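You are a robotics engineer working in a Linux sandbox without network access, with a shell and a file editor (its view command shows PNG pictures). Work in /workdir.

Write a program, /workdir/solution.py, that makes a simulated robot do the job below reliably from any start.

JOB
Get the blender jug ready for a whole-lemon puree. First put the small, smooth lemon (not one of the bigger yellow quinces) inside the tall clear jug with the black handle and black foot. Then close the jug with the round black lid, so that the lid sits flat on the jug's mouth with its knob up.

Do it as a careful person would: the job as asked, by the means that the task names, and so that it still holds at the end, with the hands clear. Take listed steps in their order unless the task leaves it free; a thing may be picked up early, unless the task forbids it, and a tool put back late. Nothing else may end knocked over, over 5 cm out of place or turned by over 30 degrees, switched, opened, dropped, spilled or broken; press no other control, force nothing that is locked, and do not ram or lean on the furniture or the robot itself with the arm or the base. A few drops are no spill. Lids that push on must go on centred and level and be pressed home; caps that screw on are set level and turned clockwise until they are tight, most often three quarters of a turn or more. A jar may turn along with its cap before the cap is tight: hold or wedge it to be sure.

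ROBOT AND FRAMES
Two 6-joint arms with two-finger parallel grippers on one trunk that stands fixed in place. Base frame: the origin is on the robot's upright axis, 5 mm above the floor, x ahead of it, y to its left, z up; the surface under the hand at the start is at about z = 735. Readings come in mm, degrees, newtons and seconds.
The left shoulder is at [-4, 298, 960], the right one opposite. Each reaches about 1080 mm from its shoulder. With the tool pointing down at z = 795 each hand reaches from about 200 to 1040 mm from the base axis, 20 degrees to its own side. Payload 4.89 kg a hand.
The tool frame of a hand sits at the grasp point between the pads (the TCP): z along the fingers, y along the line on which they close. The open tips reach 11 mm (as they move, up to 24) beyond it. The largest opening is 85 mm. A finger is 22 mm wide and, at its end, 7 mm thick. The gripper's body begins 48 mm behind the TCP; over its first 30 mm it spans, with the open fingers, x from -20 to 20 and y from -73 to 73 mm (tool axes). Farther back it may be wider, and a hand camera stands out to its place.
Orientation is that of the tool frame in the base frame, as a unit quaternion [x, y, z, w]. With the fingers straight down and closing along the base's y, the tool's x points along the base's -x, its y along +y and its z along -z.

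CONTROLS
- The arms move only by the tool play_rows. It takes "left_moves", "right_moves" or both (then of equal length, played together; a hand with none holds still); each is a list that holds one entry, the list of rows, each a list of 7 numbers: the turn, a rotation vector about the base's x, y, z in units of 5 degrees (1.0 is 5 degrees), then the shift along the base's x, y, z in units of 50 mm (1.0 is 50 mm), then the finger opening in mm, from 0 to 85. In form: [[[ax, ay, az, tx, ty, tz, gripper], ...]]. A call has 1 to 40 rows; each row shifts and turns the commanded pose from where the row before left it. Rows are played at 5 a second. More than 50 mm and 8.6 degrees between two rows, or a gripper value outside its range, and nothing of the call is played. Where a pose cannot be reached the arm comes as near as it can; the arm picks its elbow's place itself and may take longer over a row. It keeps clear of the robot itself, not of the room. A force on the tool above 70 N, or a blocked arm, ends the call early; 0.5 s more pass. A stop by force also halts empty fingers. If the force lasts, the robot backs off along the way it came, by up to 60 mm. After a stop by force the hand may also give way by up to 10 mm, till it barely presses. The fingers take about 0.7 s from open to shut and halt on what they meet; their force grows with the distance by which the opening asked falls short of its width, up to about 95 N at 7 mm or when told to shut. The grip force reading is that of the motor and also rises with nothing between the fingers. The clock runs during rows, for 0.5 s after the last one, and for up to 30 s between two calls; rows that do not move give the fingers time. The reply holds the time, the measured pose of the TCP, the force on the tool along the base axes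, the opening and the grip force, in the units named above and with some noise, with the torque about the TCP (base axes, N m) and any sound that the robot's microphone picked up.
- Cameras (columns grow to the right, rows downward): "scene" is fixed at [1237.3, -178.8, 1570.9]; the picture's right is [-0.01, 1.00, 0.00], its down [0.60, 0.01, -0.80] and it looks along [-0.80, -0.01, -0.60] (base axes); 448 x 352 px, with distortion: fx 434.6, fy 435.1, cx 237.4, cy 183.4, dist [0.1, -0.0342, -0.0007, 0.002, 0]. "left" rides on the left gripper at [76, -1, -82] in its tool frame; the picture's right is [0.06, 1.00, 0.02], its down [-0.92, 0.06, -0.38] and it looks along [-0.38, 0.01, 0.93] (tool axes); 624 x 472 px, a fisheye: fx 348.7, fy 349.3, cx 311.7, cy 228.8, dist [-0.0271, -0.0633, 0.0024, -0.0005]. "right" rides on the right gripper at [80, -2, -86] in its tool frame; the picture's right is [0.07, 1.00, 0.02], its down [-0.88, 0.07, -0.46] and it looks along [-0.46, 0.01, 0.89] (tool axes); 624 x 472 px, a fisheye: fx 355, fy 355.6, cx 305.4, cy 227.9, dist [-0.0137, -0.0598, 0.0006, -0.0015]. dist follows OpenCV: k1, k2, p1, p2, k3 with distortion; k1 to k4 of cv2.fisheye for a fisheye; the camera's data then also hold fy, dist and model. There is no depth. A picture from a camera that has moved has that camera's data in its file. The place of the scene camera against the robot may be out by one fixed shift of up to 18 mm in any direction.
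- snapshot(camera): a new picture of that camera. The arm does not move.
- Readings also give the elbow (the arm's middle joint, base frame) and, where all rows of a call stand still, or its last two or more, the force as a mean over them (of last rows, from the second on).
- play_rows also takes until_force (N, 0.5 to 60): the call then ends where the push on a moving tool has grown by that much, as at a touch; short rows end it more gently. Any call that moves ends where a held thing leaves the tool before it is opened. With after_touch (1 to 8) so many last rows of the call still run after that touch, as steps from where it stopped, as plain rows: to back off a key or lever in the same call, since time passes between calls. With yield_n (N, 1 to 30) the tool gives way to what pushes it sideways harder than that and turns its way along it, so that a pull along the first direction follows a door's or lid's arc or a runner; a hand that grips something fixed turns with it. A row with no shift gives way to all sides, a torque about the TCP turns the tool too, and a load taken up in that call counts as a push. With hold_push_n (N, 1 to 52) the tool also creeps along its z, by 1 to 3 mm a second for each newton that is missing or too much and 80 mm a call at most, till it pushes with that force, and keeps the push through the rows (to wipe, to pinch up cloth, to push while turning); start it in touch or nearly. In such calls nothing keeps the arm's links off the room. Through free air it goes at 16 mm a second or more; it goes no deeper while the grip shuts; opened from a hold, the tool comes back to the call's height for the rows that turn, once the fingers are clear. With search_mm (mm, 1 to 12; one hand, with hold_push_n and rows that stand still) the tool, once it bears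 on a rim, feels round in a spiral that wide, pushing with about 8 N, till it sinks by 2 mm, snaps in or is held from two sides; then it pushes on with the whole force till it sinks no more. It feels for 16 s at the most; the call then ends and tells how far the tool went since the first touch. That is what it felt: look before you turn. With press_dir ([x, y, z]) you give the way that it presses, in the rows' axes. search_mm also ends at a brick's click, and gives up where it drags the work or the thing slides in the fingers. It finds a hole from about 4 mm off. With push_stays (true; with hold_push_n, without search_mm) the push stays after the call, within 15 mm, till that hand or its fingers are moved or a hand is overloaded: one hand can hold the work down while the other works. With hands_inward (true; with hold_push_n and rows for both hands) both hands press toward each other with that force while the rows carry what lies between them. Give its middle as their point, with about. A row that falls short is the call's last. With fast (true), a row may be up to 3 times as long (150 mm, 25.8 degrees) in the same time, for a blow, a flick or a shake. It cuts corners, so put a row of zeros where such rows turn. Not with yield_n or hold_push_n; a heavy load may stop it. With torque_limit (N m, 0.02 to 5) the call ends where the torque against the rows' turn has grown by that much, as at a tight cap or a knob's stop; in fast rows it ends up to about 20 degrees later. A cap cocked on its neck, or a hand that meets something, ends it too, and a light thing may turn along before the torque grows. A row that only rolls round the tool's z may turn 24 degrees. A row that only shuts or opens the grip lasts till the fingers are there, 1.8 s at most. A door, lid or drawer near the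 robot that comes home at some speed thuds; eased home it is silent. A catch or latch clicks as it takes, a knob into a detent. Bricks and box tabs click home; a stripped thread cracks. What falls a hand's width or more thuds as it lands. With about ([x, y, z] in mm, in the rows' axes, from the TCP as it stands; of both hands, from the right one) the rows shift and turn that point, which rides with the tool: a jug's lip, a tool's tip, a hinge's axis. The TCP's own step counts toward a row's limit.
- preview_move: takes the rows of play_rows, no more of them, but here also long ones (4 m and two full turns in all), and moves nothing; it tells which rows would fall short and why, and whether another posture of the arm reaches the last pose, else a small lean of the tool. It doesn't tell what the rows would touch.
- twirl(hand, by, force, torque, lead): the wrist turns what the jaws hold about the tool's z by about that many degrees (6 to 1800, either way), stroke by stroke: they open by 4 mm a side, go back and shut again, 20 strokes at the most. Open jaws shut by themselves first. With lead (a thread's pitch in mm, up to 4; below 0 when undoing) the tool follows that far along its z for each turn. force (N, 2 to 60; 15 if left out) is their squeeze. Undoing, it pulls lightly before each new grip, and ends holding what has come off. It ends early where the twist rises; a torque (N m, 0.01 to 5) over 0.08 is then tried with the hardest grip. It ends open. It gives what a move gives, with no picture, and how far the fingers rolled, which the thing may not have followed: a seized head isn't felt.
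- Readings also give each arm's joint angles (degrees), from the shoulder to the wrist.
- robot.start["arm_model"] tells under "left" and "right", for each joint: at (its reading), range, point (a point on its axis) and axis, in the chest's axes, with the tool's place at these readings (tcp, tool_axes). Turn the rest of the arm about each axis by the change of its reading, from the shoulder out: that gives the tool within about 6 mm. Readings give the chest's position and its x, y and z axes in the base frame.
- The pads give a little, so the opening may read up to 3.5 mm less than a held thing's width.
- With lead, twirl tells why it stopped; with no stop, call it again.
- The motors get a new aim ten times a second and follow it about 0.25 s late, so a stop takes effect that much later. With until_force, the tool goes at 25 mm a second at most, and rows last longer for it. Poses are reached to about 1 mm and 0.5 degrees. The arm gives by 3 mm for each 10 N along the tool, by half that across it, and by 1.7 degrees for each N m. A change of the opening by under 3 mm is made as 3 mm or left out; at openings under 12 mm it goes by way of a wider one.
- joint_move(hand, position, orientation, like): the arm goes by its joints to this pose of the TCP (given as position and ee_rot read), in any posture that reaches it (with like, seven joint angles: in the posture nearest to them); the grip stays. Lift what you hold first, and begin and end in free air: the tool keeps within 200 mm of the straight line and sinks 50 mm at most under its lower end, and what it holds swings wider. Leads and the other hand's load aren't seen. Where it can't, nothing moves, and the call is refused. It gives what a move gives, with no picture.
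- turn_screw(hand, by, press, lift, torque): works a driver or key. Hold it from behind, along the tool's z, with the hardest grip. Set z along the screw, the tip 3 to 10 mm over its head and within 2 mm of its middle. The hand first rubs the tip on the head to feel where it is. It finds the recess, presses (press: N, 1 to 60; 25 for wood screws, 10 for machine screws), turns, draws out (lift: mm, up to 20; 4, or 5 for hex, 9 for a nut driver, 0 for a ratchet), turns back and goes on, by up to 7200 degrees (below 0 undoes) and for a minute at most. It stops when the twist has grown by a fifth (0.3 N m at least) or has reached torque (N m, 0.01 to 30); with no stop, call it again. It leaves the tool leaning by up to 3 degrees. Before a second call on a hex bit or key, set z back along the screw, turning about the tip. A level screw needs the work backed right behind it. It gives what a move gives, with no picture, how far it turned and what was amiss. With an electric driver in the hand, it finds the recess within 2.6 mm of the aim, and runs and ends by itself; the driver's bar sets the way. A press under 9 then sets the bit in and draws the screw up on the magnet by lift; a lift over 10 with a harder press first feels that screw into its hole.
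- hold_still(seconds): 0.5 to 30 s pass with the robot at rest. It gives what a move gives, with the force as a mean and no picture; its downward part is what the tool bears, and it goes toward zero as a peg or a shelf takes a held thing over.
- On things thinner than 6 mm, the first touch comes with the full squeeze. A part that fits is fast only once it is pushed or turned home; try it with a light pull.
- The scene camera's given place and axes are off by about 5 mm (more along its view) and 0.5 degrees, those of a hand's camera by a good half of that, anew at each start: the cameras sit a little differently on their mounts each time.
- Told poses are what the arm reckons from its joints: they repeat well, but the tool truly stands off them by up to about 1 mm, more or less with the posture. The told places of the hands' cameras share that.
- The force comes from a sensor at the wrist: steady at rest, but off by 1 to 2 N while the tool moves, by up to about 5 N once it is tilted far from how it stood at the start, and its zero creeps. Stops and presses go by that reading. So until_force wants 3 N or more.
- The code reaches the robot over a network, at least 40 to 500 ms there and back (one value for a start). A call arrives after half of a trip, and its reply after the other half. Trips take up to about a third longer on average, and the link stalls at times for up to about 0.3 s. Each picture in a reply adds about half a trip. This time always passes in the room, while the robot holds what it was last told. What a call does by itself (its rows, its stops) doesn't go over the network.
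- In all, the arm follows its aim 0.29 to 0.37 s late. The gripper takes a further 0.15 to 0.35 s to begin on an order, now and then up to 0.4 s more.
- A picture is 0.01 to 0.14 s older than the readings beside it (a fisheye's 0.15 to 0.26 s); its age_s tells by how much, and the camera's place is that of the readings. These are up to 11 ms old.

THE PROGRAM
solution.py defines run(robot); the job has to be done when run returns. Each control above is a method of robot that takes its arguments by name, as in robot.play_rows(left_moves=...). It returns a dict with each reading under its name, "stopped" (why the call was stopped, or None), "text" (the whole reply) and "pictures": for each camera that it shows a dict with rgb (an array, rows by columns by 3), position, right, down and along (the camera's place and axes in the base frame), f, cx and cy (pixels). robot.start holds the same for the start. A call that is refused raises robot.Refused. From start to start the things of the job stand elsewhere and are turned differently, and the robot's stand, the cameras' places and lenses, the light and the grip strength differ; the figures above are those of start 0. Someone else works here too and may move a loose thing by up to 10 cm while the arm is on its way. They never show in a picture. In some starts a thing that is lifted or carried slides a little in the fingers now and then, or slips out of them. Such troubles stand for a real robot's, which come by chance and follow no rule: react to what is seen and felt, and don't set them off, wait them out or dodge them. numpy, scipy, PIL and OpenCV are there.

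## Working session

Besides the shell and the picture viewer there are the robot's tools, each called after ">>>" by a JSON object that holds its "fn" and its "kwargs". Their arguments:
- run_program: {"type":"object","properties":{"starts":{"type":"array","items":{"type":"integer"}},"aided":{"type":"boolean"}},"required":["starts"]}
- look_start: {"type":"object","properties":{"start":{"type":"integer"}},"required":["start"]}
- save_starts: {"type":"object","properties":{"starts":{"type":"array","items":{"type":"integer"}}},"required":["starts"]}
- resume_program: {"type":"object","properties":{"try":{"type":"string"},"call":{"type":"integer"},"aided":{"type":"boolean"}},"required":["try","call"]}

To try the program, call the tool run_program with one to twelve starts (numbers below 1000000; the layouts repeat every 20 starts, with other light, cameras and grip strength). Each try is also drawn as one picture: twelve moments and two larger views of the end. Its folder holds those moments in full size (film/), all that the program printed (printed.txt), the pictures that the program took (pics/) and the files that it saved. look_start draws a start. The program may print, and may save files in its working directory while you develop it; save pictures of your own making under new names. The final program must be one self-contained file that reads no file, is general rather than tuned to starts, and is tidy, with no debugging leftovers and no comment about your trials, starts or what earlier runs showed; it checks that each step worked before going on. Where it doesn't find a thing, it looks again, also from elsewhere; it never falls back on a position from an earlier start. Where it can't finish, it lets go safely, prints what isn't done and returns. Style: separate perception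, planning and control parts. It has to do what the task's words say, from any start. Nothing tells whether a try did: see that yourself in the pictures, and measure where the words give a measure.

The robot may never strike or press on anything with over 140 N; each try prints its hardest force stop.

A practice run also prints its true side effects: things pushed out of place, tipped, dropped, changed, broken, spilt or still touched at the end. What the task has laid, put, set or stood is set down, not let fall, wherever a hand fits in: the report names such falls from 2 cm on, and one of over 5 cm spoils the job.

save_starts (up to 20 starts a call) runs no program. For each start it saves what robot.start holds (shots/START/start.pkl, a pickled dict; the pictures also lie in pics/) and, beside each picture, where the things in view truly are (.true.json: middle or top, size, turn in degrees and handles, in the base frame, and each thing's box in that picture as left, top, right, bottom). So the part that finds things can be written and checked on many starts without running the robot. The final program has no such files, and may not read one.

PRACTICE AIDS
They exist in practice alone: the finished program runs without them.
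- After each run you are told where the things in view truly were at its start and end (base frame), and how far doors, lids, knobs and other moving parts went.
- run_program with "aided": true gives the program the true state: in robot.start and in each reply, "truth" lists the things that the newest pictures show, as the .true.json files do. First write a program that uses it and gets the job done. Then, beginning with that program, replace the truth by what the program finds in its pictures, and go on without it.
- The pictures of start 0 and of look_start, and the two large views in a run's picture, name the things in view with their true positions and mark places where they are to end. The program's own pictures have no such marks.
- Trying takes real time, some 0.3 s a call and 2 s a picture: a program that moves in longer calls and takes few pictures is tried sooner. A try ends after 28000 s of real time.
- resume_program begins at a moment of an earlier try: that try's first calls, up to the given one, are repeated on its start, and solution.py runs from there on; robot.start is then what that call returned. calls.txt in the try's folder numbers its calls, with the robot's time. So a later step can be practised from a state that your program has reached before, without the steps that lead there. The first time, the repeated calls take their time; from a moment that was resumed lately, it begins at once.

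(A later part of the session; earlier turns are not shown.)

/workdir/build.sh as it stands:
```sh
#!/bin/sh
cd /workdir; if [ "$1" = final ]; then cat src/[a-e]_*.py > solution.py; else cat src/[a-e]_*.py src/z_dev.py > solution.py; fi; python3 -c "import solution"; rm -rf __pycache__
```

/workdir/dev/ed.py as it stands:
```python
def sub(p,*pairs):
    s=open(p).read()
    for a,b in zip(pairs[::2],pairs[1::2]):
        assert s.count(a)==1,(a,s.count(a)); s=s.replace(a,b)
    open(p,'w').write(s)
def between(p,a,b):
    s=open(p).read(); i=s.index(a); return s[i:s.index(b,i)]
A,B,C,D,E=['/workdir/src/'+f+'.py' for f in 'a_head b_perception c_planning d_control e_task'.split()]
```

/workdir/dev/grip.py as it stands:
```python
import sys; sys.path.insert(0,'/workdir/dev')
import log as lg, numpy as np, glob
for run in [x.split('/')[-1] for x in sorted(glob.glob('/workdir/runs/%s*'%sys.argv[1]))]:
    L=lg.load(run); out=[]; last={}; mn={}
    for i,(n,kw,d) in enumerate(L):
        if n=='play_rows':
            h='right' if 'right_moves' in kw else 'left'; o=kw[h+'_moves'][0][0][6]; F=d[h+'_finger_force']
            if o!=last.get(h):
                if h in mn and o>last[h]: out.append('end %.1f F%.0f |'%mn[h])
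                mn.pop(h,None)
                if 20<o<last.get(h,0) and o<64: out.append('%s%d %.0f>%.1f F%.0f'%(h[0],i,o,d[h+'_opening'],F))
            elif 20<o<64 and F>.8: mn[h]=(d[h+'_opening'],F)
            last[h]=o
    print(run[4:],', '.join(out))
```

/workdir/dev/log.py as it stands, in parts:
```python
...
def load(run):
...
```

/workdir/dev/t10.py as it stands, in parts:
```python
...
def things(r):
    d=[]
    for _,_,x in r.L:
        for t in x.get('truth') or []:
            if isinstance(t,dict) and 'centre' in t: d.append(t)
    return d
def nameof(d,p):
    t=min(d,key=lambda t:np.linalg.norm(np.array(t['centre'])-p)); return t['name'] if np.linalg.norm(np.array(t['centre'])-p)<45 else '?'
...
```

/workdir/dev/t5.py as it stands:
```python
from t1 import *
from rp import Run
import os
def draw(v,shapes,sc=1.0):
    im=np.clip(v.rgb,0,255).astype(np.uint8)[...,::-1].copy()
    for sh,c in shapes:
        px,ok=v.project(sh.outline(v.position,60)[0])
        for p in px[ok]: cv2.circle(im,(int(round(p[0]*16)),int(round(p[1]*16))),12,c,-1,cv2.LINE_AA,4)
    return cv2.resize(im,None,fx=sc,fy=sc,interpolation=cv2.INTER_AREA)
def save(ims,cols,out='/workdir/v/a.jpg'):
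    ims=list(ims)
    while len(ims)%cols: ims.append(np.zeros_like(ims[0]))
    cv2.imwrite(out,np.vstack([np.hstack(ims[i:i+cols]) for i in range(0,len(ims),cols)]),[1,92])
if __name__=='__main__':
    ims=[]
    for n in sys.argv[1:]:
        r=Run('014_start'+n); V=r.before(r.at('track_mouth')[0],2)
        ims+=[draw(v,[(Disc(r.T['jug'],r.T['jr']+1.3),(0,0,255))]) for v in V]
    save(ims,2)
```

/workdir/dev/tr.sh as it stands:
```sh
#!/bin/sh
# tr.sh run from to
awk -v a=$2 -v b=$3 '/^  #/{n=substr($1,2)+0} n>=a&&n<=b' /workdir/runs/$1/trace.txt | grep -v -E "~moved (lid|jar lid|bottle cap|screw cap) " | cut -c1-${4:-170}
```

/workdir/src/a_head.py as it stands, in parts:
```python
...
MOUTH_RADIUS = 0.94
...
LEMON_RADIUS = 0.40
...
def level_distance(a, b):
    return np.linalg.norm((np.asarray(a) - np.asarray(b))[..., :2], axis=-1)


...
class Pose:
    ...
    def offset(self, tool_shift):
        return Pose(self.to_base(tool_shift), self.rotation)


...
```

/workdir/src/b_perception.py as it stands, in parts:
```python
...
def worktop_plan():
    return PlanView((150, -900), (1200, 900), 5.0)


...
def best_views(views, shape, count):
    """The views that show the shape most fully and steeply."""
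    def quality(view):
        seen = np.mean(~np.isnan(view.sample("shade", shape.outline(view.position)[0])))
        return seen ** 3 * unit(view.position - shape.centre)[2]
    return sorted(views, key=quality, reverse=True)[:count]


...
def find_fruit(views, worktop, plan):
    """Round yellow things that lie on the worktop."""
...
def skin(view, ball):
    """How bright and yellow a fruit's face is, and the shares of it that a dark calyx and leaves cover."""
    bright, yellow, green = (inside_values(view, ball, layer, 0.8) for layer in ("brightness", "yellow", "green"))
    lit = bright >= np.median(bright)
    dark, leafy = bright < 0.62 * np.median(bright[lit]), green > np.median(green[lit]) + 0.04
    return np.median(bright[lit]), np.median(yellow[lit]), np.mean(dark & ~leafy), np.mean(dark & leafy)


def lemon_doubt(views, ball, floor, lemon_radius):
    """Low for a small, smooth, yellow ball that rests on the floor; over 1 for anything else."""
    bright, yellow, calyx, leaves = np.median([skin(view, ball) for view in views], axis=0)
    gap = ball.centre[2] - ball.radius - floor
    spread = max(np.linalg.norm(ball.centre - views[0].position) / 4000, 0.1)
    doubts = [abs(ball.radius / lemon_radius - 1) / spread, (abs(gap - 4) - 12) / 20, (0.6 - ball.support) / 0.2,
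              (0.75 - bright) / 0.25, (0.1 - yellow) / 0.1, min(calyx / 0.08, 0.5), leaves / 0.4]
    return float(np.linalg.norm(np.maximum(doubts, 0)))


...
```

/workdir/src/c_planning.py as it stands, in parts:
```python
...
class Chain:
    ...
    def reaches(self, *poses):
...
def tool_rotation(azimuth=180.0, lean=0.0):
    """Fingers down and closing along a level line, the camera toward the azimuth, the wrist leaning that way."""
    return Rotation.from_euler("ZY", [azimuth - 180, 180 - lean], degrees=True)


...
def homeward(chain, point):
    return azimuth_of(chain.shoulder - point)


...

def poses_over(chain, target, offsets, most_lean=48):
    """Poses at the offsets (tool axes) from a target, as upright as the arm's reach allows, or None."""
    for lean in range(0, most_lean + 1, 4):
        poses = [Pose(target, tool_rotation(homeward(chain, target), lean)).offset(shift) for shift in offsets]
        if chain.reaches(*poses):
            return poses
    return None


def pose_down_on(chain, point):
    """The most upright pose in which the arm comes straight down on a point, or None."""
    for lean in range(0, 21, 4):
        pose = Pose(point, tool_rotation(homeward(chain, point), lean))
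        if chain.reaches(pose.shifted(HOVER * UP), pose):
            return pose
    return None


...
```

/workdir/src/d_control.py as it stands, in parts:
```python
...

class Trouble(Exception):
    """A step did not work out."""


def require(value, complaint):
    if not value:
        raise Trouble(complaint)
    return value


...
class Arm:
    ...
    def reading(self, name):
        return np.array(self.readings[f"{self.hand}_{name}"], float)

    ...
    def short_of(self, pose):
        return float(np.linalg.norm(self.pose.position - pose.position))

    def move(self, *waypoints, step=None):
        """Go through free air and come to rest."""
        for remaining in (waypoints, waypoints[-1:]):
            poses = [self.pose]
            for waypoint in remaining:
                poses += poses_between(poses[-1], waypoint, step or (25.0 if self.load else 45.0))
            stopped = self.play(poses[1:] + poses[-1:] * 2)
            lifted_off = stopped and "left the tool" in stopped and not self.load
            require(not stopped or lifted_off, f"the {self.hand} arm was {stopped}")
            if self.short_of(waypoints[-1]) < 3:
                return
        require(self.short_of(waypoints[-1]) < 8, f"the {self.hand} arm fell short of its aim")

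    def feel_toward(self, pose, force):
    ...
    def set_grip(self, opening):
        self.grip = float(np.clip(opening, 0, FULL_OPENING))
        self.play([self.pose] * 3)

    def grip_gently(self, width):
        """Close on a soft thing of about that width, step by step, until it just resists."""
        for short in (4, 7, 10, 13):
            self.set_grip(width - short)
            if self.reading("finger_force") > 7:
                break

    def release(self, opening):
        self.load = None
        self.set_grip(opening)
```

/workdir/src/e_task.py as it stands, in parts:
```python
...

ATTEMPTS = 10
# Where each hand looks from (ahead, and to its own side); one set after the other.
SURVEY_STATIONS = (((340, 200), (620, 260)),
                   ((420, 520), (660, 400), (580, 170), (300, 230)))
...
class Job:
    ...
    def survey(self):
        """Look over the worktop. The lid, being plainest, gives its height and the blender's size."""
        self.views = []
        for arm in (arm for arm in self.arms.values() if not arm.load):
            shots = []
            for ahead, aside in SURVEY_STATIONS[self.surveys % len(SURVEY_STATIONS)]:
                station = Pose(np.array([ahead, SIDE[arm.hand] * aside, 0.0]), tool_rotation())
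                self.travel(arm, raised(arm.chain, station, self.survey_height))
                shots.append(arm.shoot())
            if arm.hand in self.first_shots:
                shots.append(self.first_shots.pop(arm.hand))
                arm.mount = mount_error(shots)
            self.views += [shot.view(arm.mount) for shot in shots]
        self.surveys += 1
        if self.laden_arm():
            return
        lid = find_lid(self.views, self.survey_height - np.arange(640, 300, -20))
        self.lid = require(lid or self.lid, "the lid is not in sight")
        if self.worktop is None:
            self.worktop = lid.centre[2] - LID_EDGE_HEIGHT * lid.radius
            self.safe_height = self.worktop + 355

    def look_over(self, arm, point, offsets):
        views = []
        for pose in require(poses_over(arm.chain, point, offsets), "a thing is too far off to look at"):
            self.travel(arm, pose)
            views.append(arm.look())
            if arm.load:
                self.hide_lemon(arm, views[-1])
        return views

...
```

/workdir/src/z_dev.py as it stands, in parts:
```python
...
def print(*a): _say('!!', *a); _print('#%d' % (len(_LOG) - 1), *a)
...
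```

>>> {"fn": "run_program", "kwargs": {"starts": [26,27,29,30,31,32,33,35,36,37], "aided": true}}

```text
start 26: the program ran to its end; ended at 198 s after 94 calls; force stops 0; side effects: none; picture: runs/017_start26/film.png
truly, at the start (base frame, mm): lemon middle [684.0, -425.0, 805.0], turned -95.0 degrees; blender jug middle [484.0, 92.0, 880.0], turned 156.0 degrees; blender lid middle [466.0, 347.0, 794.0], turned 25.0 degrees; pink rose middle [382.0, -261.0, 848.0], turned -95.0 degrees
truly, at the end (base frame, mm): lemon middle [487.0, 72.0, 834.0], turned 7.0 degrees; blender jug middle [484.0, 92.0, 880.0], turned 156.0 degrees; blender lid middle [507.0, 80.0, 992.0], turned -2.0 degrees; open primrose flower middle [363.0, -439.0, 864.0], turned -94.0 degrees; mixing beaker middle [359.0, -434.0, 862.0], turned -157.0 degrees; peppermint sprig middle [352.0, -431.0, 850.0], turned -94.0 degrees; wooden spoon middle [373.0, -770.0, 944.0], turned 24.0 degrees; mortar middle [470.0, 541.0, 822.0], turned -115.0 degrees; bunch of leaves middle [359.0, -434.0, 803.0], turned -94.0 degrees; red rose middle [361.0, -296.0, 851.0], turned -94.0 degrees; evening primrose flower middle [409.0, -297.0, 844.0], turned -93.0 degrees; white yarrow sprig middle [375.0, -360.0, 821.0], turned -93.0 degrees; marigold sprig middle [401.0, -359.0, 818.0], turned -93.0 degrees; rosebud sprig middle [420.0, -360.0, 820.0], turned -92.0 degrees; rosemary sprig middle [424.0, -356.0, 813.0], turned -93.0 degrees; lemon balm sprig middle [437.0, -330.0, 820.0], turned -94.0 degrees
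truly, parts that move: lid safety pin slides from 0 (shut) to 5 (open) mm: -0 at the start, -0 to -0 on the way, -0 at the end; spray button slides from 0 (shut) to 6 (open) mm: -0 at the start, -0 to -0 on the way, -0 at the end
#94 Done: the lemon is in the jug and the lid sits flat on its mouth.
cpu 20

start 27: the program ran to its end; ended at 240 s after 125 calls; force stops 0; side effects: none; picture: runs/017_start27/film.png
truly, at the start (base frame, mm): lemon middle [680.0, -399.0, 707.0], turned -92.0 degrees; blender jug middle [464.0, 53.0, 778.0], turned -5.0 degrees; blender lid middle [383.0, 275.0, 697.0], turned -17.0 degrees; lid middle [676.0, 85.0, 939.0], turned -138.0 degrees; olive oil bottle middle [676.0, 85.0, 812.0], turned -138.0 degrees; screw cap middle [740.0, 420.0, 798.0], turned -100.0 degrees; measuring jug middle [675.0, 286.0, 748.0], turned 99.0 degrees; pink rose middle [388.0, -258.0, 747.0], turned -92.0 degrees; mallow flower middle [443.0, -277.0, 733.0], turned -92.0 degrees; evening primrose flower middle [415.0, -291.0, 744.0], turned -90.0 degrees
truly, at the end (base frame, mm): lemon middle [419.0, 63.0, 733.0], turned 26.0 degrees; blender jug middle [465.0, 52.0, 778.0], turned -5.0 degrees; blender lid middle [441.0, 54.0, 884.0], turned -34.0 degrees; open primrose flower middle [378.0, -427.0, 762.0], turned -92.0 degrees; mixing beaker middle [374.0, -423.0, 761.0], turned -154.0 degrees; peppermint sprig middle [367.0, -419.0, 750.0], turned -92.0 degrees; wooden spoon middle [401.0, -738.0, 831.0], turned 26.0 degrees; mortar middle [403.0, 459.0, 720.0], turned -87.0 degrees; bunch of leaves middle [374.0, -423.0, 705.0], turned -92.0 degrees; jar lid middle [436.0, 606.0, 721.0], turned -79.0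 degrees; red rose middle [370.0, -292.0, 749.0], turned -92.0 degrees; evening primrose flower middle [415.0, -291.0, 744.0], turned -90.0 degrees; lid middle [503.0, 647.0, 747.0], turned -108.0 degrees; white yarrow sprig middle [386.0, -352.0, 722.0], turned -90.0 degrees; wide cooking pot middle [429.0, -714.0, 784.0], turned -92.0 degrees; marigold sprig middle [410.0, -350.0, 720.0], turned -90.0 degrees
truly, parts that move: left heat knob turns from 0 (shut) to 130 (open) degrees: 0 at the start, 0 to 0 on the way, 0 at the end; spray button slides from 0 (shut) to 5 (open) mm: -0 at the start, -0 to -0 on the way, -0 at the end; right heat knob turns from 0 (shut) to 130 (open) degrees: 0 at the start, 0 to 0 on the way, 0 at the end; dial turns from 0 (shut) to 355 (open) degrees: 0 at the start, 0 to 0 on the way, 0 at the end; lid safety pin slides from 0 (shut) to 5 (open) mm: -0 at the start, -0 to -0 on the way, -0 at the end
#68 Trouble: the lid has moved.
#125 Done: the lemon is in the jug and the lid sits flat on its mouth.
cpu 24

start 29: the program ran to its end; ended at 260 s after 113 calls; force stops 0; side effects: none; picture: runs/017_start29/film.png
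truly, at the start (base frame, mm): lemon middle [755.0, -425.0, 828.0], turned -90.0 degrees; blender jug middle [478.0, 61.0, 903.0], turned 24.0 degrees; blender lid middle [482.0, 315.0, 817.0], turned 12.0 degrees
truly, at the end (base frame, mm): lemon middle [458.0, 43.0, 859.0], turned 0.0 degrees; blender jug middle [478.0, 61.0, 903.0], turned 24.0 degrees; blender lid middle [455.0, 51.0, 1015.0], turned -27.0 degrees; open primrose flower middle [437.0, -467.0, 886.0], turned -90.0 degrees; mixing beaker middle [432.0, -463.0, 885.0], turned -152.0 degrees; peppermint sprig middle [425.0, -459.0, 873.0], turned -90.0 degrees; mortar middle [451.0, 527.0, 846.0], turned -143.0 degrees; red rose middle [422.0, -325.0, 874.0], turned -89.0 degrees; evening primrose flower middle [470.0, -322.0, 867.0], turned -88.0 degrees; white yarrow sprig middle [442.0, -387.0, 844.0], turned -87.0 degrees; pink rose middle [440.0, -288.0, 872.0], turned -90.0 degrees; pink yarrow sprig middle [423.0, -371.0, 835.0], turned -90.0 degrees; marigold sprig middle [467.0, -384.0, 841.0], turned -88.0 degrees; rosebud sprig middle [487.0, -383.0, 843.0], turned -88.0 degrees; screw cap middle [682.0, 461.0, 948.0], turned -135.0 degrees; rosemary sprig middle [490.0, -379.0, 836.0], turned -89.0 degrees
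truly, parts that move: lid safety pin slides from 0 (shut) to 5 (open) mm: -0 at the start, -0 to -0 on the way, -0 at the end; spray button slides from 0 (shut) to 5 (open) mm: -0 at the start, -0 to -0 on the way, -0 at the end; dial turns from 0 (shut) to 355 (open) degrees: 0 at the start, 0 to 0 on the way, 0 at the end
#43 Trouble: the right arm was stopped in row 9 (right hand): the held thing left the tool; the commanded pose is now the measured one.
#113 Done: the lemon is in the jug and the lid sits flat on its mouth.
cpu 25

start 30: the program ran to its end; ended at 223 s after 119 calls; force stops 0; side effects: none; picture: runs/017_start30/film.png
truly, at the start (base frame, mm): lemon middle [745.0, -431.0, 749.0], turned -93.0 degrees; blender jug middle [576.0, 24.0, 817.0], turned -161.0 degrees; blender lid middle [491.0, 212.0, 739.0], turned 178.0 degrees; screw cap middle [643.0, 277.0, 852.0], turned 1.0 degrees; pink rose middle [464.0, -290.0, 788.0], turned -93.0 degrees; stock bottle middle [643.0, 277.0, 790.0], turned 1.0 degrees; red rose middle [445.0, -323.0, 791.0], turned -93.0 degrees; evening primrose flower middle [489.0, -323.0, 785.0], turned -91.0 degrees; mallow flower middle [516.0, -310.0, 774.0], turned -92.0 degrees; measuring jug middle [752.0, 238.0, 792.0], turned 118.0 degrees; open primrose flower middle [451.0, -453.0, 802.0], turned -93.0 degrees; wilted primrose flower middle [490.0, -385.0, 769.0], turned -104.0 degrees; short yarrow sprig middle [457.0, -312.0, 754.0], turned -93.0 degrees; mint sprig middle [523.0, -318.0, 758.0], turned -94.0 degrees; pink yarrow sprig middle [444.0, -365.0, 755.0], turned -93.0 degrees; thyme sprig middle [538.0, -349.0, 754.0], turned -93.0 degrees
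truly, at the end (base frame, mm): lemon middle [578.0, 26.0, 775.0], turned -4.0 degrees; blender jug middle [576.0, 24.0, 817.0], turned -161.0 degrees; blender lid middle [600.0, 31.0, 920.0], turned -175.0 degrees; open primrose flower middle [451.0, -453.0, 802.0], turned -93.0 degrees; mixing beaker middle [448.0, -449.0, 801.0], turned -155.0 degrees; peppermint sprig middle [441.0, -446.0, 790.0], turned -93.0 degrees; jar lid middle [456.0, 545.0, 766.0], turned -131.0 degrees; mortar middle [475.0, 429.0, 768.0], turned -57.0 degrees; lid middle [555.0, 530.0, 794.0], turned -35.0 degrees; red rose middle [445.0, -323.0, 791.0], turned -93.0 degrees; wooden spoon middle [470.0, -756.0, 877.0], turned 26.0 degrees; evening primrose flower middle [489.0, -323.0, 785.0], turned -91.0 degrees; white yarrow sprig middle [461.0, -381.0, 764.0], turned -91.0 degrees; salve jar middle [456.0, 545.0, 745.0], turned -131.0 degrees; pink rose middle [464.0, -290.0, 788.0], turned -93.0 degrees; pink yarrow sprig middle [444.0, -365.0, 755.0], turned -93.0 degrees
truly, parts that move: lid safety pin slides from 0 (shut) to 5 (open) mm: -0 at the start, -0 to -0 on the way, -0 at the end; spray button slides from 0 (shut) to 5 (open) mm: -0 at the start, -0 to -0 on the way, -0 at the end; dial turns from 0 (shut) to 355 (open) degrees: 0 at the start, 0 to 0 on the way, 0 at the end
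#62 Trouble: the lid has moved.
#119 Done: the lemon is in the jug and the lid sits flat on its mouth.
cpu 24

start 31: the program ran to its end; ended at 229 s after 123 calls; force stops 0; side effects: none; picture: runs/017_start31/film.png
truly, at the start (base frame, mm): lemon middle [691.0, -438.0, 708.0], turned -95.0 degrees; blender jug middle [465.0, 41.0, 778.0], turned -90.0 degrees; blender lid middle [465.0, 226.0, 698.0], turned -81.0 degrees; lid safety pin middle [465.0, -5.0, 873.0], slid to -0.0 (shut 0.0, open 5.0); measuring jug middle [720.0, 244.0, 750.0], turned 130.0 degrees; screw cap middle [703.0, 2.0, 795.0], turned -177.0 degrees; stock bottle middle [703.0, 2.0, 741.0], turned -177.0 degrees; lid middle [897.0, 514.0, 938.0], turned -127.0 degrees; pestle middle [608.0, 420.0, 698.0], turned -110.0 degrees
truly, at the end (base frame, mm): lemon middle [477.0, 43.0, 734.0], turned -11.0 degrees; blender jug middle [466.0, 40.0, 778.0], turned -90.0 degrees; blender lid middle [465.0, 63.0, 884.0], turned -102.0 degrees; open primrose flower middle [389.0, -450.0, 763.0], turned -95.0 degrees; mixing beaker middle [386.0, -445.0, 762.0], turned -157.0 degrees; peppermint sprig middle [379.0, -442.0, 751.0], turned -95.0 degrees; mortar middle [452.0, 428.0, 721.0], turned -81.0 degrees; wooden spoon middle [397.0, -761.0, 832.0], turned 23.0 degrees; bunch of leaves middle [386.0, -445.0, 706.0], turned -95.0 degrees; red rose middle [388.0, -315.0, 750.0], turned -95.0 degrees; jar lid middle [447.0, 585.0, 722.0], turned -139.0 degrees; evening primrose flower middle [433.0, -317.0, 745.0], turned -93.0 degrees; white yarrow sprig middle [402.0, -376.0, 724.0], turned -94.0 degrees; marigold sprig middle [425.0, -375.0, 721.0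], turned -94.0 degrees; rosebud sprig middle [444.0, -376.0, 724.0], turned -93.0 degrees; lid middle [578.0, 533.0, 748.0], turned -56.0 degrees
truly, parts that move: lid safety pin slides from 0 (shut) to 5 (open) mm: -0 at the start, -0 to -0 on the way, -0 at the end; spray button slides from 0 (shut) to 4 (open) mm: -0 at the start, -0 to -0 on the way, -0 at the end
#67 Trouble: the lid has moved.
#123 Done: the lemon is in the jug and the lid sits flat on its mouth.
cpu 26

start 32: the program ran to its end; ended at 187 s after 100 calls; force stops 0; side effects: none; picture: runs/017_start32/film.png
truly, at the start (base frame, mm): lemon middle [699.0, -419.0, 703.0], turned -95.0 degrees; blender jug middle [649.0, 9.0, 772.0], turned -7.0 degrees; blender lid middle [499.0, 210.0, 693.0], turned -175.0 degrees; evening primrose flower middle [445.0, -301.0, 739.0], turned -93.0 degrees; pink rose middle [429.0, -264.0, 742.0], turned -83.0 degrees; mallow flower middle [473.0, -288.0, 729.0], turned -95.0 degrees; red rose middle [401.0, -300.0, 744.0], turned -95.0 degrees; open primrose flower middle [403.0, -432.0, 757.0], turned -95.0 degrees; lemon balm sprig middle [471.0, -331.0, 717.0], turned -93.0 degrees; thyme sprig middle [493.0, -329.0, 707.0], turned -94.0 degrees; mint sprig middle [479.0, -297.0, 712.0], turned -96.0 degrees; short yarrow sprig middle [413.0, -289.0, 708.0], turned -95.0 degrees; rosemary sprig middle [459.0, -355.0, 710.0], turned -93.0 degrees; rosebud sprig middle [455.0, -359.0, 717.0], turned -93.0 degrees; mixing beaker middle [399.0, -427.0, 756.0], turned -157.0 degrees; white yarrow sprig middle [414.0, -359.0, 718.0], turned -92.0 degrees
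truly, at the end (base frame, mm): lemon middle [639.0, -8.0, 729.0], turned -15.0 degrees; blender jug middle [649.0, 9.0, 772.0], turned -7.0 degrees; blender lid middle [625.0, 12.0, 876.0], turned -176.0 degrees; open primrose flower middle [403.0, -432.0, 757.0], turned -95.0 degrees; mixing beaker middle [399.0, -427.0, 756.0], turned -157.0 degrees; peppermint sprig middle [392.0, -424.0, 745.0], turned -95.0 degrees; wooden spoon middle [411.0, -737.0, 825.0], turned 24.0 degrees; red rose middle [401.0, -300.0, 744.0], turned -95.0 degrees; evening primrose flower middle [445.0, -301.0, 739.0], turned -93.0 degrees; white yarrow sprig middle [414.0, -359.0, 718.0], turned -92.0 degrees; marigold sprig middle [438.0, -358.0, 715.0], turned -93.0 degrees; wide cooking pot middle [440.0, -715.0, 779.0], turned -95.0 degrees; rosebud sprig middle [455.0, -359.0, 717.0], turned -93.0 degrees; mortar middle [539.0, 446.0, 714.0], turned -62.0 degrees; pink yarrow sprig middle [398.0, -342.0, 710.0], turned -95.0 degrees; rosemary sprig middle [459.0, -355.0, 710.0], turned -93.0 degrees
truly, parts that move: lid safety pin slides from 0 (shut) to 5 (open) mm: -0 at the start, -0 to -0 on the way, -0 at the end; spray button slides from 0 (shut) to 5 (open) mm: -0 at the start, -0 to -0 on the way, -0 at the end; dial turns from 0 (shut) to 355 (open) degrees: 0 at the start, 0 to 0 on the way, 0 at the end
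#100 Done: the lemon is in the jug and the lid sits flat on its mouth.
cpu 19

start 33: the program ran to its end; ended at 164 s after 88 calls; force stops 0; side effects: none; picture: runs/017_start33/film.png
truly, at the start (base frame, mm): lemon middle [796.0, -267.0, 760.0], turned -85.0 degrees; blender jug middle [466.0, 159.0, 827.0], turned -145.0 degrees; blender lid middle [452.0, 343.0, 750.0], turned -9.0 degrees; lid safety pin middle [431.0, 134.0, 918.0], slid to -0.0 (shut 0.0, open 5.0); pink rose middle [503.0, -168.0, 799.0], turned -85.0 degrees; evening primrose flower middle [532.0, -196.0, 795.0], turned -83.0 degrees; red rose middle [489.0, -202.0, 802.0], turned -85.0 degrees; mint sprig middle [564.0, -187.0, 768.0], turned -86.0 degrees; short yarrow sprig middle [500.0, -190.0, 765.0], turned -85.0 degrees; clover sprig middle [504.0, -205.0, 760.0], turned -85.0 degrees; thyme sprig middle [584.0, -215.0, 764.0], turned -84.0 degrees; lemon balm sprig middle [562.0, -220.0, 773.0], turned -84.0 degrees; pink yarrow sprig middle [493.0, -243.0, 766.0], turned -85.0 degrees; white yarrow sprig middle [512.0, -257.0, 775.0], turned -83.0 degrees; rosemary sprig middle [555.0, -246.0, 767.0], turned -83.0 degrees; rosebud sprig middle [551.0, -250.0, 775.0], turned -82.0 degrees
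truly, at the end (base frame, mm): lemon middle [465.0, 182.0, 786.0], turned 16.0 degrees; blender jug middle [466.0, 159.0, 827.0], turned -145.0 degrees; blender lid middle [486.0, 171.0, 929.0], turned -19.0 degrees; wooden spoon middle [572.0, -622.0, 888.0], turned 33.0 degrees; mortar middle [417.0, 550.0, 778.0], turned -77.0 degrees; open primrose flower middle [513.0, -329.0, 813.0], turned -85.0 degrees; mixing beaker middle [509.0, -325.0, 812.0], turned -147.0 degrees; peppermint sprig middle [502.0, -323.0, 801.0], turned -85.0 degrees; wide cooking pot middle [596.0, -596.0, 838.0], turned -85.0 degrees; jar lid middle [378.0, 673.0, 778.0], turned -69.0 degrees; salve jar middle [378.0, 673.0, 756.0], turned -69.0 degrees; lid middle [483.0, 742.0, 806.0], turned -56.0 degrees; left heat knob middle [497.0, -679.0, 759.0], turned to 0.0 degrees (shut 0.0, open 130.0); jar lid middle [648.0, 276.0, 851.0], turned -86.0 degrees; pestle middle [599.0, 539.0, 751.0], turned -91.0 degrees; red rose middle [489.0, -202.0, 802.0], turned -85.0 degrees
truly, parts that move: lid safety pin slides from 0 (shut) to 5 (open) mm: -0 at the start, -0 to -0 on the way, -0 at the end; left heat knob turns from 0 (shut) to 130 (open) degrees: 0 at the start, 0 to 0 on the way, 0 at the end; spray button slides from 0 (shut) to 5 (open) mm: -0 at the start, -0 to -0 on the way, -0 at the end; dial turns from 0 (shut) to 355 (open) degrees: 0 at the start, 0 to 0 on the way, 0 at the end
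#88 Done: the lemon is in the jug and the lid sits flat on its mouth.
cpu 17

start 35: the program ran to its end; ended at 180 s after 87 calls; force stops 0; side effects: none; picture: runs/017_start35/film.png
truly, at the start (base frame, mm): lemon middle [762.0, -461.0, 728.0], turned -93.0 degrees; blender jug middle [555.0, 41.0, 802.0], turned -10.0 degrees; blender lid middle [565.0, 257.0, 717.0], turned 163.0 degrees; evening primrose flower middle [483.0, -340.0, 767.0], turned -92.0 degrees; pink rose middle [455.0, -305.0, 769.0], turned -94.0 degrees; mallow flower middle [513.0, -326.0, 755.0], turned -93.0 degrees; red rose middle [435.0, -340.0, 772.0], turned -93.0 degrees
truly, at the end (base frame, mm): lemon middle [541.0, 23.0, 756.0], turned 26.0 degrees; blender jug middle [556.0, 41.0, 802.0], turned -10.0 degrees; blender lid middle [531.0, 45.0, 915.0], turned 145.0 degrees; open primrose flower middle [440.0, -483.0, 786.0], turned -93.0 degrees; peppermint sprig middle [429.0, -475.0, 773.0], turned -93.0 degrees; mixing beaker middle [436.0, -478.0, 785.0], turned -156.0 degrees; red rose middle [435.0, -340.0, 772.0], turned -93.0 degrees; mortar middle [501.0, 491.0, 740.0], turned -103.0 degrees; evening primrose flower middle [483.0, -340.0, 767.0], turned -92.0 degrees; white yarrow sprig middle [451.0, -404.0, 744.0], turned -91.0 degrees; pink rose middle [455.0, -305.0, 769.0], turned -94.0 degrees; pink yarrow sprig middle [433.0, -386.0, 735.0], turned -93.0 degrees; marigold sprig middle [477.0, -402.0, 741.0], turned -91.0 degrees; rosebud sprig middle [496.0, -402.0, 743.0], turned -91.0 degrees; rosemary sprig middle [499.0, -399.0, 735.0], turned -92.0 degrees; lemon balm sprig middle [512.0, -372.0, 743.0], turned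 -92.0 degrees
truly, parts that move: spray button slides from 0 (shut) to 4 (open) mm: -0 at the start, -0 to -0 on the way, -0 at the end; dial turns from 0 (shut) to 355 (open) degrees: 0 at the start, 0 to 0 on the way, 0 at the end; lid safety pin slides from 0 (shut) to 5 (open) mm: -0 at the start, -0 to -0 on the way, -0 at the end
#87 Done: the lemon is in the jug and the lid sits flat on its mouth.
cpu 19

start 36: the program ran to its end; ended at 153 s after 87 calls; force stops 0; side effects: none; picture: runs/017_start36/film.png
truly, at the start (base frame, mm): lemon middle [782.0, -417.0, 852.0], turned -91.0 degrees; blender jug middle [546.0, 28.0, 927.0], turned -91.0 degrees; blender lid middle [514.0, 248.0, 842.0], turned 134.0 degrees
truly, at the end (base frame, mm): lemon middle [556.0, 30.0, 880.0], turned 21.0 degrees; blender jug middle [546.0, 28.0, 927.0], turned -91.0 degrees; blender lid middle [547.0, 53.0, 1039.0], turned 117.0 degrees; open primrose flower middle [463.0, -452.0, 911.0], turned -91.0 degrees; peppermint sprig middle [452.0, -445.0, 898.0], turned -91.0 degrees; mixing beaker middle [459.0, -448.0, 910.0], turned -153.0 degrees; mortar middle [514.0, 472.0, 871.0], turned -47.0 degrees; red rose middle [452.0, -310.0, 899.0], turned -91.0 degrees; lid middle [583.0, 596.0, 904.0], turned -79.0 degrees; white yarrow sprig middle [471.0, -373.0, 869.0], turned -88.0 degrees; jar lid middle [417.0, 668.0, 873.0], turned -60.0 degrees; evening primrose flower middle [500.0, -308.0, 891.0], turned -88.0 degrees; wooden spoon middle [495.0, -781.0, 996.0], turned 28.0 degrees; pink rose middle [470.0, -274.0, 896.0], turned -91.0 degrees; pink yarrow sprig middle [452.0, -356.0, 859.0], turned -91.0 degrees; marigold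 sprig middle [496.0, -370.0, 866.0], turned -89.0 degrees
truly, parts that move: spray button slides from 0 (shut) to 6 (open) mm: -0 at the start, -0 to -0 on the way, -0 at the end; dial turns from 0 (shut) to 355 (open) degrees: 0 at the start, 0 to 0 on the way, 0 at the end; lid safety pin slides from 0 (shut) to 5 (open) mm: -0 at the start, -0 to -0 on the way, -0 at the end
#87 Done: the lemon is in the jug and the lid sits flat on its mouth.
cpu 18

start 37: the program ran to its end; ended at 351 s after 147 calls; force stops 1, the hardest at 102 N; side effects: none; picture: runs/017_start37/film.png
truly, at the start (base frame, mm): lemon middle [741.0, -408.0, 799.0], turned -92.0 degrees; blender jug middle [629.0, 70.0, 869.0], turned 175.0 degrees; blender lid middle [556.0, 275.0, 789.0], turned -19.0 degrees; pink rose middle [454.0, -269.0, 840.0], turned -92.0 degrees; red rose middle [436.0, -302.0, 843.0], turned -92.0 degrees; evening primrose flower middle [480.0, -301.0, 836.0], turned -89.0 degrees; short yarrow sprig middle [448.0, -291.0, 805.0], turned -92.0 degrees; clover sprig middle [451.0, -307.0, 799.0], turned -92.0 degrees; mint sprig middle [514.0, -296.0, 808.0], turned -93.0 degrees; bottle cap middle [444.0, -201.0, 780.0], turned -92.0 degrees; pink yarrow sprig middle [435.0, -345.0, 806.0], turned -92.0 degrees; thyme sprig middle [530.0, -327.0, 805.0], turned -92.0 degrees; lemon balm sprig middle [508.0, -330.0, 813.0], turned -91.0 degrees; white yarrow sprig middle [452.0, -361.0, 814.0], turned -90.0 degrees
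truly, at the end (base frame, mm): lemon middle [642.0, 90.0, 825.0], turned 73.0 degrees; blender jug middle [629.0, 70.0, 869.0], turned 175.0 degrees; blender lid middle [653.0, 67.0, 973.0], turned -28.0 degrees; open primrose flower middle [444.0, -434.0, 853.0], turned -92.0 degrees; mixing beaker middle [440.0, -430.0, 852.0], turned -154.0 degrees; peppermint sprig middle [433.0, -427.0, 841.0], turned -92.0 degrees; jar lid middle [601.0, 533.0, 895.0], turned 120.0 degrees; wooden spoon middle [466.0, -741.0, 933.0], turned 26.0 degrees; mortar middle [492.0, 483.0, 817.0], turned -122.0 degrees; red rose middle [436.0, -302.0, 843.0], turned -92.0 degrees; white yarrow sprig middle [452.0, -361.0, 814.0], turned -90.0 degrees; evening primrose flower middle [481.0, -301.0, 836.0], turned -90.0 degrees; marigold sprig middle [476.0, -359.0, 812.0], turned -91.0 degrees; pink yarrow sprig middle [435.0, -345.0, 806.0], turned -92.0 degrees; pink rose middle [454.0, -269.0, 840.0], turned -92.0 degrees; rosebud sprig middle [494.0, -359.0, 813.0], turned -91.0 degrees
truly, parts that move: lid safety pin slides from 0 (shut) to 5 (open) mm: -0 at the start, -0 to -0 on the way, -0 at the end; spray button slides from 0 (shut) to 5 (open) mm: -0 at the start, -0 to -0 on the way, -0 at the end; dial turns from 0 (shut) to 355 (open) degrees: 0 at the start, 0 to 0 on the way, 0 at the end
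#17 Trouble: the left arm was stopped in row 2 (left hand): the force on the tool passed its limit at 102 N (the readings are from after the stop); the commanded pose is now the measured one.
#57 Trouble: the right hand has lost what it held.
#147 Done: the lemon is in the jug and the lid sits flat on its mouth.
cpu 32
```

```bash
cd /workdir; python3 dev/grip.py 017; dev/tr.sh 017_start37 12 21 200; dev/tr.sh 017_start37 48 59 130; echo; dev/tr.sh 017_start29 39 45 130; python3 - <<'E'
import sys; sys.path.insert(0,'/workdir/dev')
import log as lg, numpy as np
L=lg.load('017_start37')
for n in (15,17):
    print(np.round(np.array(L[n][1]['left_moves'][0]),2)[:,:6].tolist() if 'left_moves' in L[n][1] else L[n][1]); print(L[n][2]['text'][:900])
E
```

```text
start26 r32 56>58.0 F3, r33 53>56.8 F8, end 56.8 F9 |
start27 r32 53>54.9 F5, r33 50>53.5 F16, end 53.5 F16 |
start29 r32 56>58.0 F8, end 57.2 F6 |
start30 r26 51>52.3 F5, r27 48>51.6 F12, end 51.1 F13 |
start31 r32 53>53.5 F10, end 53.1 F10 |
start32 r38 53>53.8 F2, r39 50>52.3 F8, end 52.3 F8 |
start33 r26 52>52.5 F4, r27 49>50.8 F13, end 50.8 F13 |
start35 r26 56>57.9 F10, end 57.9 F11 |
start36 r26 56>58.5 F8, end 58.5 F8 |
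start37 r52 53>54.0 F3, r53 50>52.9 F12, end 52.9 F12 |, r85 54>54.4 F2, r86 51>52.9 F10, end 52.9 F10 |
  #12 l [ 700.2   80.7 1103.8] F [-0.5, -0.4, 0.4] o 85 85.3 0.0   
  #13 snap left
track_mouth <[652.3  67.4 964.7] r66.5 s0.93 t0.0 err jug [-0.5 -0.5 -1.3]>
measure_disc <[652.2  67.4 964.8] r66.8 s0.90 t0.0 err jug [-0.5 -0.5 -1.2]>
is_mouth True
holds_lemon False
likely_lemons [<[1184.9  596.7  792. ] r23.1 s0.62>, <[895.1 763.5 791.3] r33.3 s0.56>, <[844.8 917.  798.4] r25.7 s0.42>, <[ 743.4 -406.2  805.5] r32.5 s0.61 err mon [2.4 1.8 6.5]>]
  #14 l [ 961.2  651.9 1031.1] F [0.1, 1.2, 0.3] o 85 85.3 0.1   
  #15 snap left
     ~moved olive oil bottle [ -6. -16.   2.] 7
  #16 l [ 983.3  473.9 1071.1] F [0.2, 1.1, 60.7] o 85 79.9 0.1   
     ~moved olive oil bottle [ 6.  7. -1.] 4
  #17 l [ 984.6  475.4 1078.3] F [0.6, 1.3, 18.7] o 85 83.2 0.0  stopped in row 2 (left hand): the force on the tool passed its limit at 102 N (the readings are from after the stop); the commanded pos
!! Trouble: the left arm was stopped in row 2 (left hand): the force on the tool passed its limit at 102 N (the readings are from after the stop); the commanded pose is now the measured one.
  #18 l [ 422.9  519.7 1260.8] F [0.0, -0.2, 0.4] o 85 85.3 0.1   
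  #19 l [ 419.7  520.8 1274.3] F [-0.3, -0.1, 0.5] o 85 85.3 0.1   
  #20 snap left
  #21 l [ 659.7  399.5 1273.9] F [-0.2, 0.0, 1.3] o 85 85.3 0.0   
  #48 r [ 697.  -372.4  889.3] F [-0.3, 2.3, 1.1] o 70 70.6 0.0   
  #49 snap right
track_ball <[ 740.3 -408.6  799.5] r28.6 s0.81 err mon [-0.7 -0.6  0.5]>
  #50 r [ 740.  -406.1  805.7] F [-0.1, 1.9, 1.4] o 70 70.6 0.1 {'until_force': 6}  
  #51 snap right
track_ball <[ 740.6 -408.6  799.8] r28.6 s0.88 err mon [-0.4 -0.6  0.8]>
  #52 r [ 739.9 -406.   805.8] F [0.1, 2.2, 1.6] o 53 54.0 2.9   
  #53 r [ 739.8 -405.9  806.2] F [-0.4, 2.2, 1.9] o 50 52.9 12.0   
  #54 snap right
  #55 r [ 728.4 -395.3  830.9] F [0.0, 1.3, -0.2] o 50 52.9 11.6   
  #56 snap right
leaves_came_along False
     ~moved loose thyme stalk [-7. -3.  0.] 0
     ~moved plastic stopper [-11.  12.   0.] 0
  #57 r [ 696.3 -372.5  889. ] F [-0.1, 2.3, 0.4] o 50 49.7 0.1  stopped in row 8 (right hand): the held thing left the tool; the 
!! Trouble: the right hand has lost what it held.
     ~moved lemon [17. 12. -1.] 154
  #58 r [ 697.  -372.4  889.3] F [-0.3, 2.2, 1.0] o 50 50.0 0.1   
  #59 r [ 697.1 -372.4  889.4] F [0.1, 1.7, 0.7] o 85 85.3 0.0   

  #39 r [ 451.7  102.9 1147.3] F [1.2, 0.0, -2.4] o 56 58.0 7.6   
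  #40 snap right
track_ball <[ 450.2  100.7 1140.3] r29.9 s0.95 err mon [-1.8 -2.3  0.3]>
track_mouth <[ 454.8   49.8 1007.3] r71.4 s0.93 t0.0 err jug [ 0.4 -0.7 -0.7]>
measure_disc <[ 454.8   49.9 1007.6] r71.4 s0.87 t0.0 err jug [ 0.4 -0.7 -0.4]>
is_mouth True
holds_lemon False
  #41 l [ 414.6  360.  1152.2] F [-1.4, -0.8, -0.2] o 85 85.1 0.0   
  #42 snap left
  #43 r [ 454.5   49.7 1068.7] F [0.7, 0.2, -2.0] o 56 57.2 6.4  stopped in row 9 (right hand): the held thing left the tool; the 
!! Trouble: the right arm was stopped in row 9 (right hand): the held thing left the tool; the commanded pose is now the measured 
  #44 r [ 500.9 -480.5 1181.9] F [0.7, -0.4, -1.7] o 56 57.2 6.5   
  #45 l [ 420.1  520.5 1315.4] F [-0.5, -0.4, 0.6] o 85 85.1 0.1   
{'camera': 'left'}
taken
[[-0.56, 0.28, -0.1, 0.1, 0.02, -0.81], [0.0, 0.0, 0.0, 0.0, 0.0, 0.0], [0.0, 0.0, 0.0, 0.0, 0.0, 0.0]]
t: 42.8
left_position: [984.6, 475.4, 1078.3]
left_ee_rot: [-0.065, 0.933, 0.06, 0.35]
left_contact_force: [0.6, 1.3, 18.7]
left_torque: [0.31, 0.33, -0.11]
left_opening: 83.2
left_finger_force: 0.0
left_joint angles: [-11.3, 44.5, 0.0, 56.0, 142.0, 91.6, -4.0]
left_elbow: [353.2, 471.9, 1263.0]
right_position: [379.6, -479.8, 1154.0]
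right_ee_rot: [-0.002, 1.0, 0.001, 0.001]
right_contact_force: [0.7, 0.4, -0.3]
right_torque: [-0.06, 0.11, 0.0]
right_opening: 85.3
right_finger_force: 0.2
right_joint angles: [-34.9, -26.8, 0.0, 108.5, 81.8, 89.9, -35.2]
right_elbow: [-92.9, -305.0, 1338.9]
left joints allow a turn about the tool's z of: [170.0, -170.0]
chest position: [-0.6, 0.0, 960.0]
chest axes: [[1.0, 0.0001, 0.0007], [-0.0001, 1.0, 0.0003], [-0.0007, -0.0003, 1.0]]
stops so far: 1, the hardest at 102 N
stopped in row 2 (left hand): the force on the tool passed its limit at 102 N (th
```

```bash
cd /workdir && python3 - <<'E'
import sys; sys.path.insert(0,'dev')
from ed import *
sub(C,between(C,'def poses_over','def pose_down_on'),'''def poses_over(chain, target, offsets, least_height):
    """Poses at the offsets (tool axes) from a target, as upright as the arm's reach allows, or None.

    They stand farther back where they would be under the least height.
    """
    for lean in range(0, 49, 4):
        poses = [Pose(target, tool_rotation(homeward(chain, target), lean)).offset(shift) for shift in offsets]
        lacking = max(least_height - min(pose.position[2] for pose in poses), 0)
        poses = [pose.offset([0, 0, -lacking / np.cos(np.radians(lean))]) for pose in poses]
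        if chain.reaches(*poses):
            return poses
    return None


''')
sub(D,between(D,'    def grip_gently','    def release'),'''    def grip_gently(self, width):
        """Close on a soft thing of about that width until it just resists.

        The jaws make no step under 3 mm, so the last, finer steps go by way of a wider opening.
        """
        opening = width - 1
        self.set_grip(opening)
        while self.reading("finger_force") < GENTLE_GRIP and opening > width - 13:
            touching = self.reading("finger_force") > 1
            if touching:
                self.set_grip(opening + 3.2)
            opening -= 1.5 if touching else 3.0
            self.set_grip(opening)

''','''class Trouble(Exception):''','''GENTLE_GRIP = 9.0


class Trouble(Exception):''','''            if self.short_of(waypoints[-1]) < 3:
                return
''','''            if self.short_of(waypoints[-1]) < 3:
                return
            require(np.linalg.norm(self.reading("contact_force")) < 15, f"something holds the {self.hand} hand back")
''')
sub(E,'''        for pose in require(poses_over(arm.chain, point, offsets), "a thing is too far off to look at"):''','''        poses = poses_over(arm.chain, point, offsets, self.worktop + CLUTTER_HEIGHT)
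        for pose in require(poses, "a thing is too far off to look at"):''',
'self.safe_height = self.worktop + 355','self.safe_height = self.worktop + CLUTTER_HEIGHT + 45','ATTEMPTS = 10\n','ATTEMPTS = 10\nCLUTTER_HEIGHT = 340.0   # an empty hand this high over the worktop clears its bottles\n')
E
cat > dev/t12.py <<'E'
from t10 import *
rows=[]; tall={}
seen=set()
for run in '008_start20 008_start22'.split()+sorted(x.split('/')[-1] for x in glob.glob('/workdir/runs/01[4-9]_*')):
    r=Run(run); d=things(r)
    for t in d:
        if 'foot_top_z' in t and 'blender' not in t['name'] and t['name']!='lemon' and t['foot_top_z'][1]-r.z0>tall.get(r.n%20,(0,))[0]: tall[r.n%20]=(t['foot_top_z'][1]-r.z0,t['name'])
    if r.n in seen: continue
    seen.add(r.n); S=r.survey(); z0=r.z0-4; R=LEMON_RADIUS*(r.T['jr']+1.3)/MOUTH_RADIUS
    for b in find_fruit(S,z0,worktop_plan()):
        v=best_views(S,b,1)[0]; dist=np.linalg.norm(b.centre-v.position)
        rows.append((r.n,'lemon' if level_distance(b.centre,r.T['lemon'])<20 else nameof(d,b.centre),*b.centre[:2],dist,b.radius/R,b.centre[2]-b.radius-z0,b.support,*skin(v,b)))
pickle.dump(rows,open('/tmp/srows.pkl','wb')); print(sorted(tall.items()))
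E
python3 dev/t12.py; python3 - <<'E'
import pickle,numpy as np
R=pickle.load(open('/tmp/srows.pkl','rb'))
for n in ('lemon','quince','leafy quince','?'):
    X=np.array([r[2:] for r in R if r[1]==n]); print(n,len(X),' '.join('%s %.2f/%.2f/%.2f'%(k,a,m,b) for k,a,m,b in zip('x y dist r gap sup br yel cal lv'.split(),X.min(0),np.median(X,0),X.max(0))))
E
```

```text
[(0, (291.0, 'lid')), (1, (305.0, 'screw cap')), (2, (183.0, 'mixing beaker')), (3, (302.0, 'screw cap')), (4, (301.0, 'screw cap')), (5, (272.0, 'screw cap')), (6, (308.0, 'lid')), (7, (280.0, 'screw cap')), (8, (282.0, 'lid')), (9, (336.0, 'screw cap')), (10, (285.0, 'lid')), (11, (280.0, 'screw cap')), (12, (269.0, 'screw cap')), (13, (287.0, 'lid')), (14, (294.0, 'lid')), (15, (277.0, 'lid')), (16, (322.0, 'lid')), (17, (302.0, 'lid')), (18, (282.0, 'screw cap')), (19, (264.0, 'lid'))]
lemon 20 x 659.20/744.49/983.04 y -496.95/-416.31/-258.84 dist 513.16/601.07/691.81 r 0.96/1.09/1.15 gap -2.30/4.47/16.44 sup 0.51/0.66/0.82 br 0.94/1.02/1.21 yel 0.21/0.49/0.78 cal 0.00/0.01/0.04 lv 0.00/0.02/0.04
quince 41 x 616.17/782.74/948.78 y -600.96/646.11/899.42 dist 543.11/714.89/959.94 r 0.63/1.25/1.37 gap -7.35/1.93/19.40 sup 0.42/0.75/0.96 br 0.85/1.00/1.14 yel 0.39/0.82/1.11 cal 0.00/0.03/0.12 lv 0.00/0.00/0.00
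leafy quince 17 x 715.17/793.90/1030.47 y -555.71/-475.01/-306.80 dist 562.54/629.17/731.37 r 0.74/1.15/1.18 gap -10.08/-0.21/14.76 sup 0.44/0.63/0.74 br 0.77/0.95/1.04 yel 0.54/0.86/1.05 cal 0.01/0.05/0.07 lv 0.02/0.41/0.52
? 92 x 297.75/756.53/1186.88 y -927.29/114.52/925.36 dist 524.42/798.89/1294.54 r 0.39/0.77/1.34 gap -26.08/-2.00/21.75 sup 0.35/0.54/0.94 br 0.34/0.85/1.20 yel -0.03/0.31/1.06 cal 0.00/0.00/0.24 lv 0.00/0.00/0.48
```

```bash
cd /workdir && python3 - <<'E'
import pickle,numpy as np
R=pickle.load(open('/tmp/srows.pkl','rb'))
for k,sp in ((2400,0.1),(3000,0.1),(4000,.1)):
  def d(r):
    _,_,x,y,dist,rr,gap,sup,br,ye,ca,lv=r
    return np.linalg.norm(np.maximum([abs(rr-1-(dist-410)/k)/sp,(abs(gap-4)-12)/20,(0.6-sup)/.2,(.75-br)/.25,(.1-ye)/.1,min(ca/.08,.5),lv/.4,(dist-500)/400],0))
  out=[]
  for n in sorted({r[0] for r in R}):
    S=sorted([r for r in R if r[0]==n],key=d); out.append([r[1] for r in S].index('lemon'))
  print(k,out)
import sys; sys.path.insert(0,'dev')
from ed import *
sub(B,between(B,'    spread = max(','    return float(np.linalg.norm(np.maximum(doubts'),'''    distance = np.linalg.norm(ball.centre - views[0].position)
    blurred_size = 1 + (distance - 410) / 3000
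    doubts = [abs(ball.radius / lemon_radius - blurred_size) / 0.1, (abs(gap - 4) - 12) / 20,
              (0.6 - ball.support) / 0.2, (distance - 500) / 400,
              (0.75 - bright) / 0.25, (0.1 - yellow) / 0.1, min(calyx / 0.08, 0.5), leaves / 0.4]
''')
sub(E,'CLUTTER_HEIGHT = 340.0   # an empty hand this high over the worktop clears its bottles\n','CLUTTER_HEIGHT = 4.8   # in lid radii: an empty hand this high over the worktop clears its bottles\nLOAD_DEPTH = 45.0      # how much lower than the hand a load hangs\n',
'self.worktop + CLUTTER_HEIGHT)','self.safe_height - LOAD_DEPTH)','self.worktop + CLUTTER_HEIGHT + 45','self.worktop + CLUTTER_HEIGHT * lid.radius + LOAD_DEPTH')
E
./build.sh
```

```text
2400 [0, 0, 0, 0, 0, 1, 0, 0, 0, 0, 0, 0, 0, 0, 1, 0, 2, 0, 0, 0]
3000 [0, 0, 0, 0, 0, 0, 0, 0, 0, 0, 0, 0, 0, 0, 1, 0, 2, 0, 0, 0]
4000 [0, 0, 0, 0, 0, 0, 0, 0, 0, 0, 0, 0, 0, 0, 1, 0, 0, 0, 0, 0]
```

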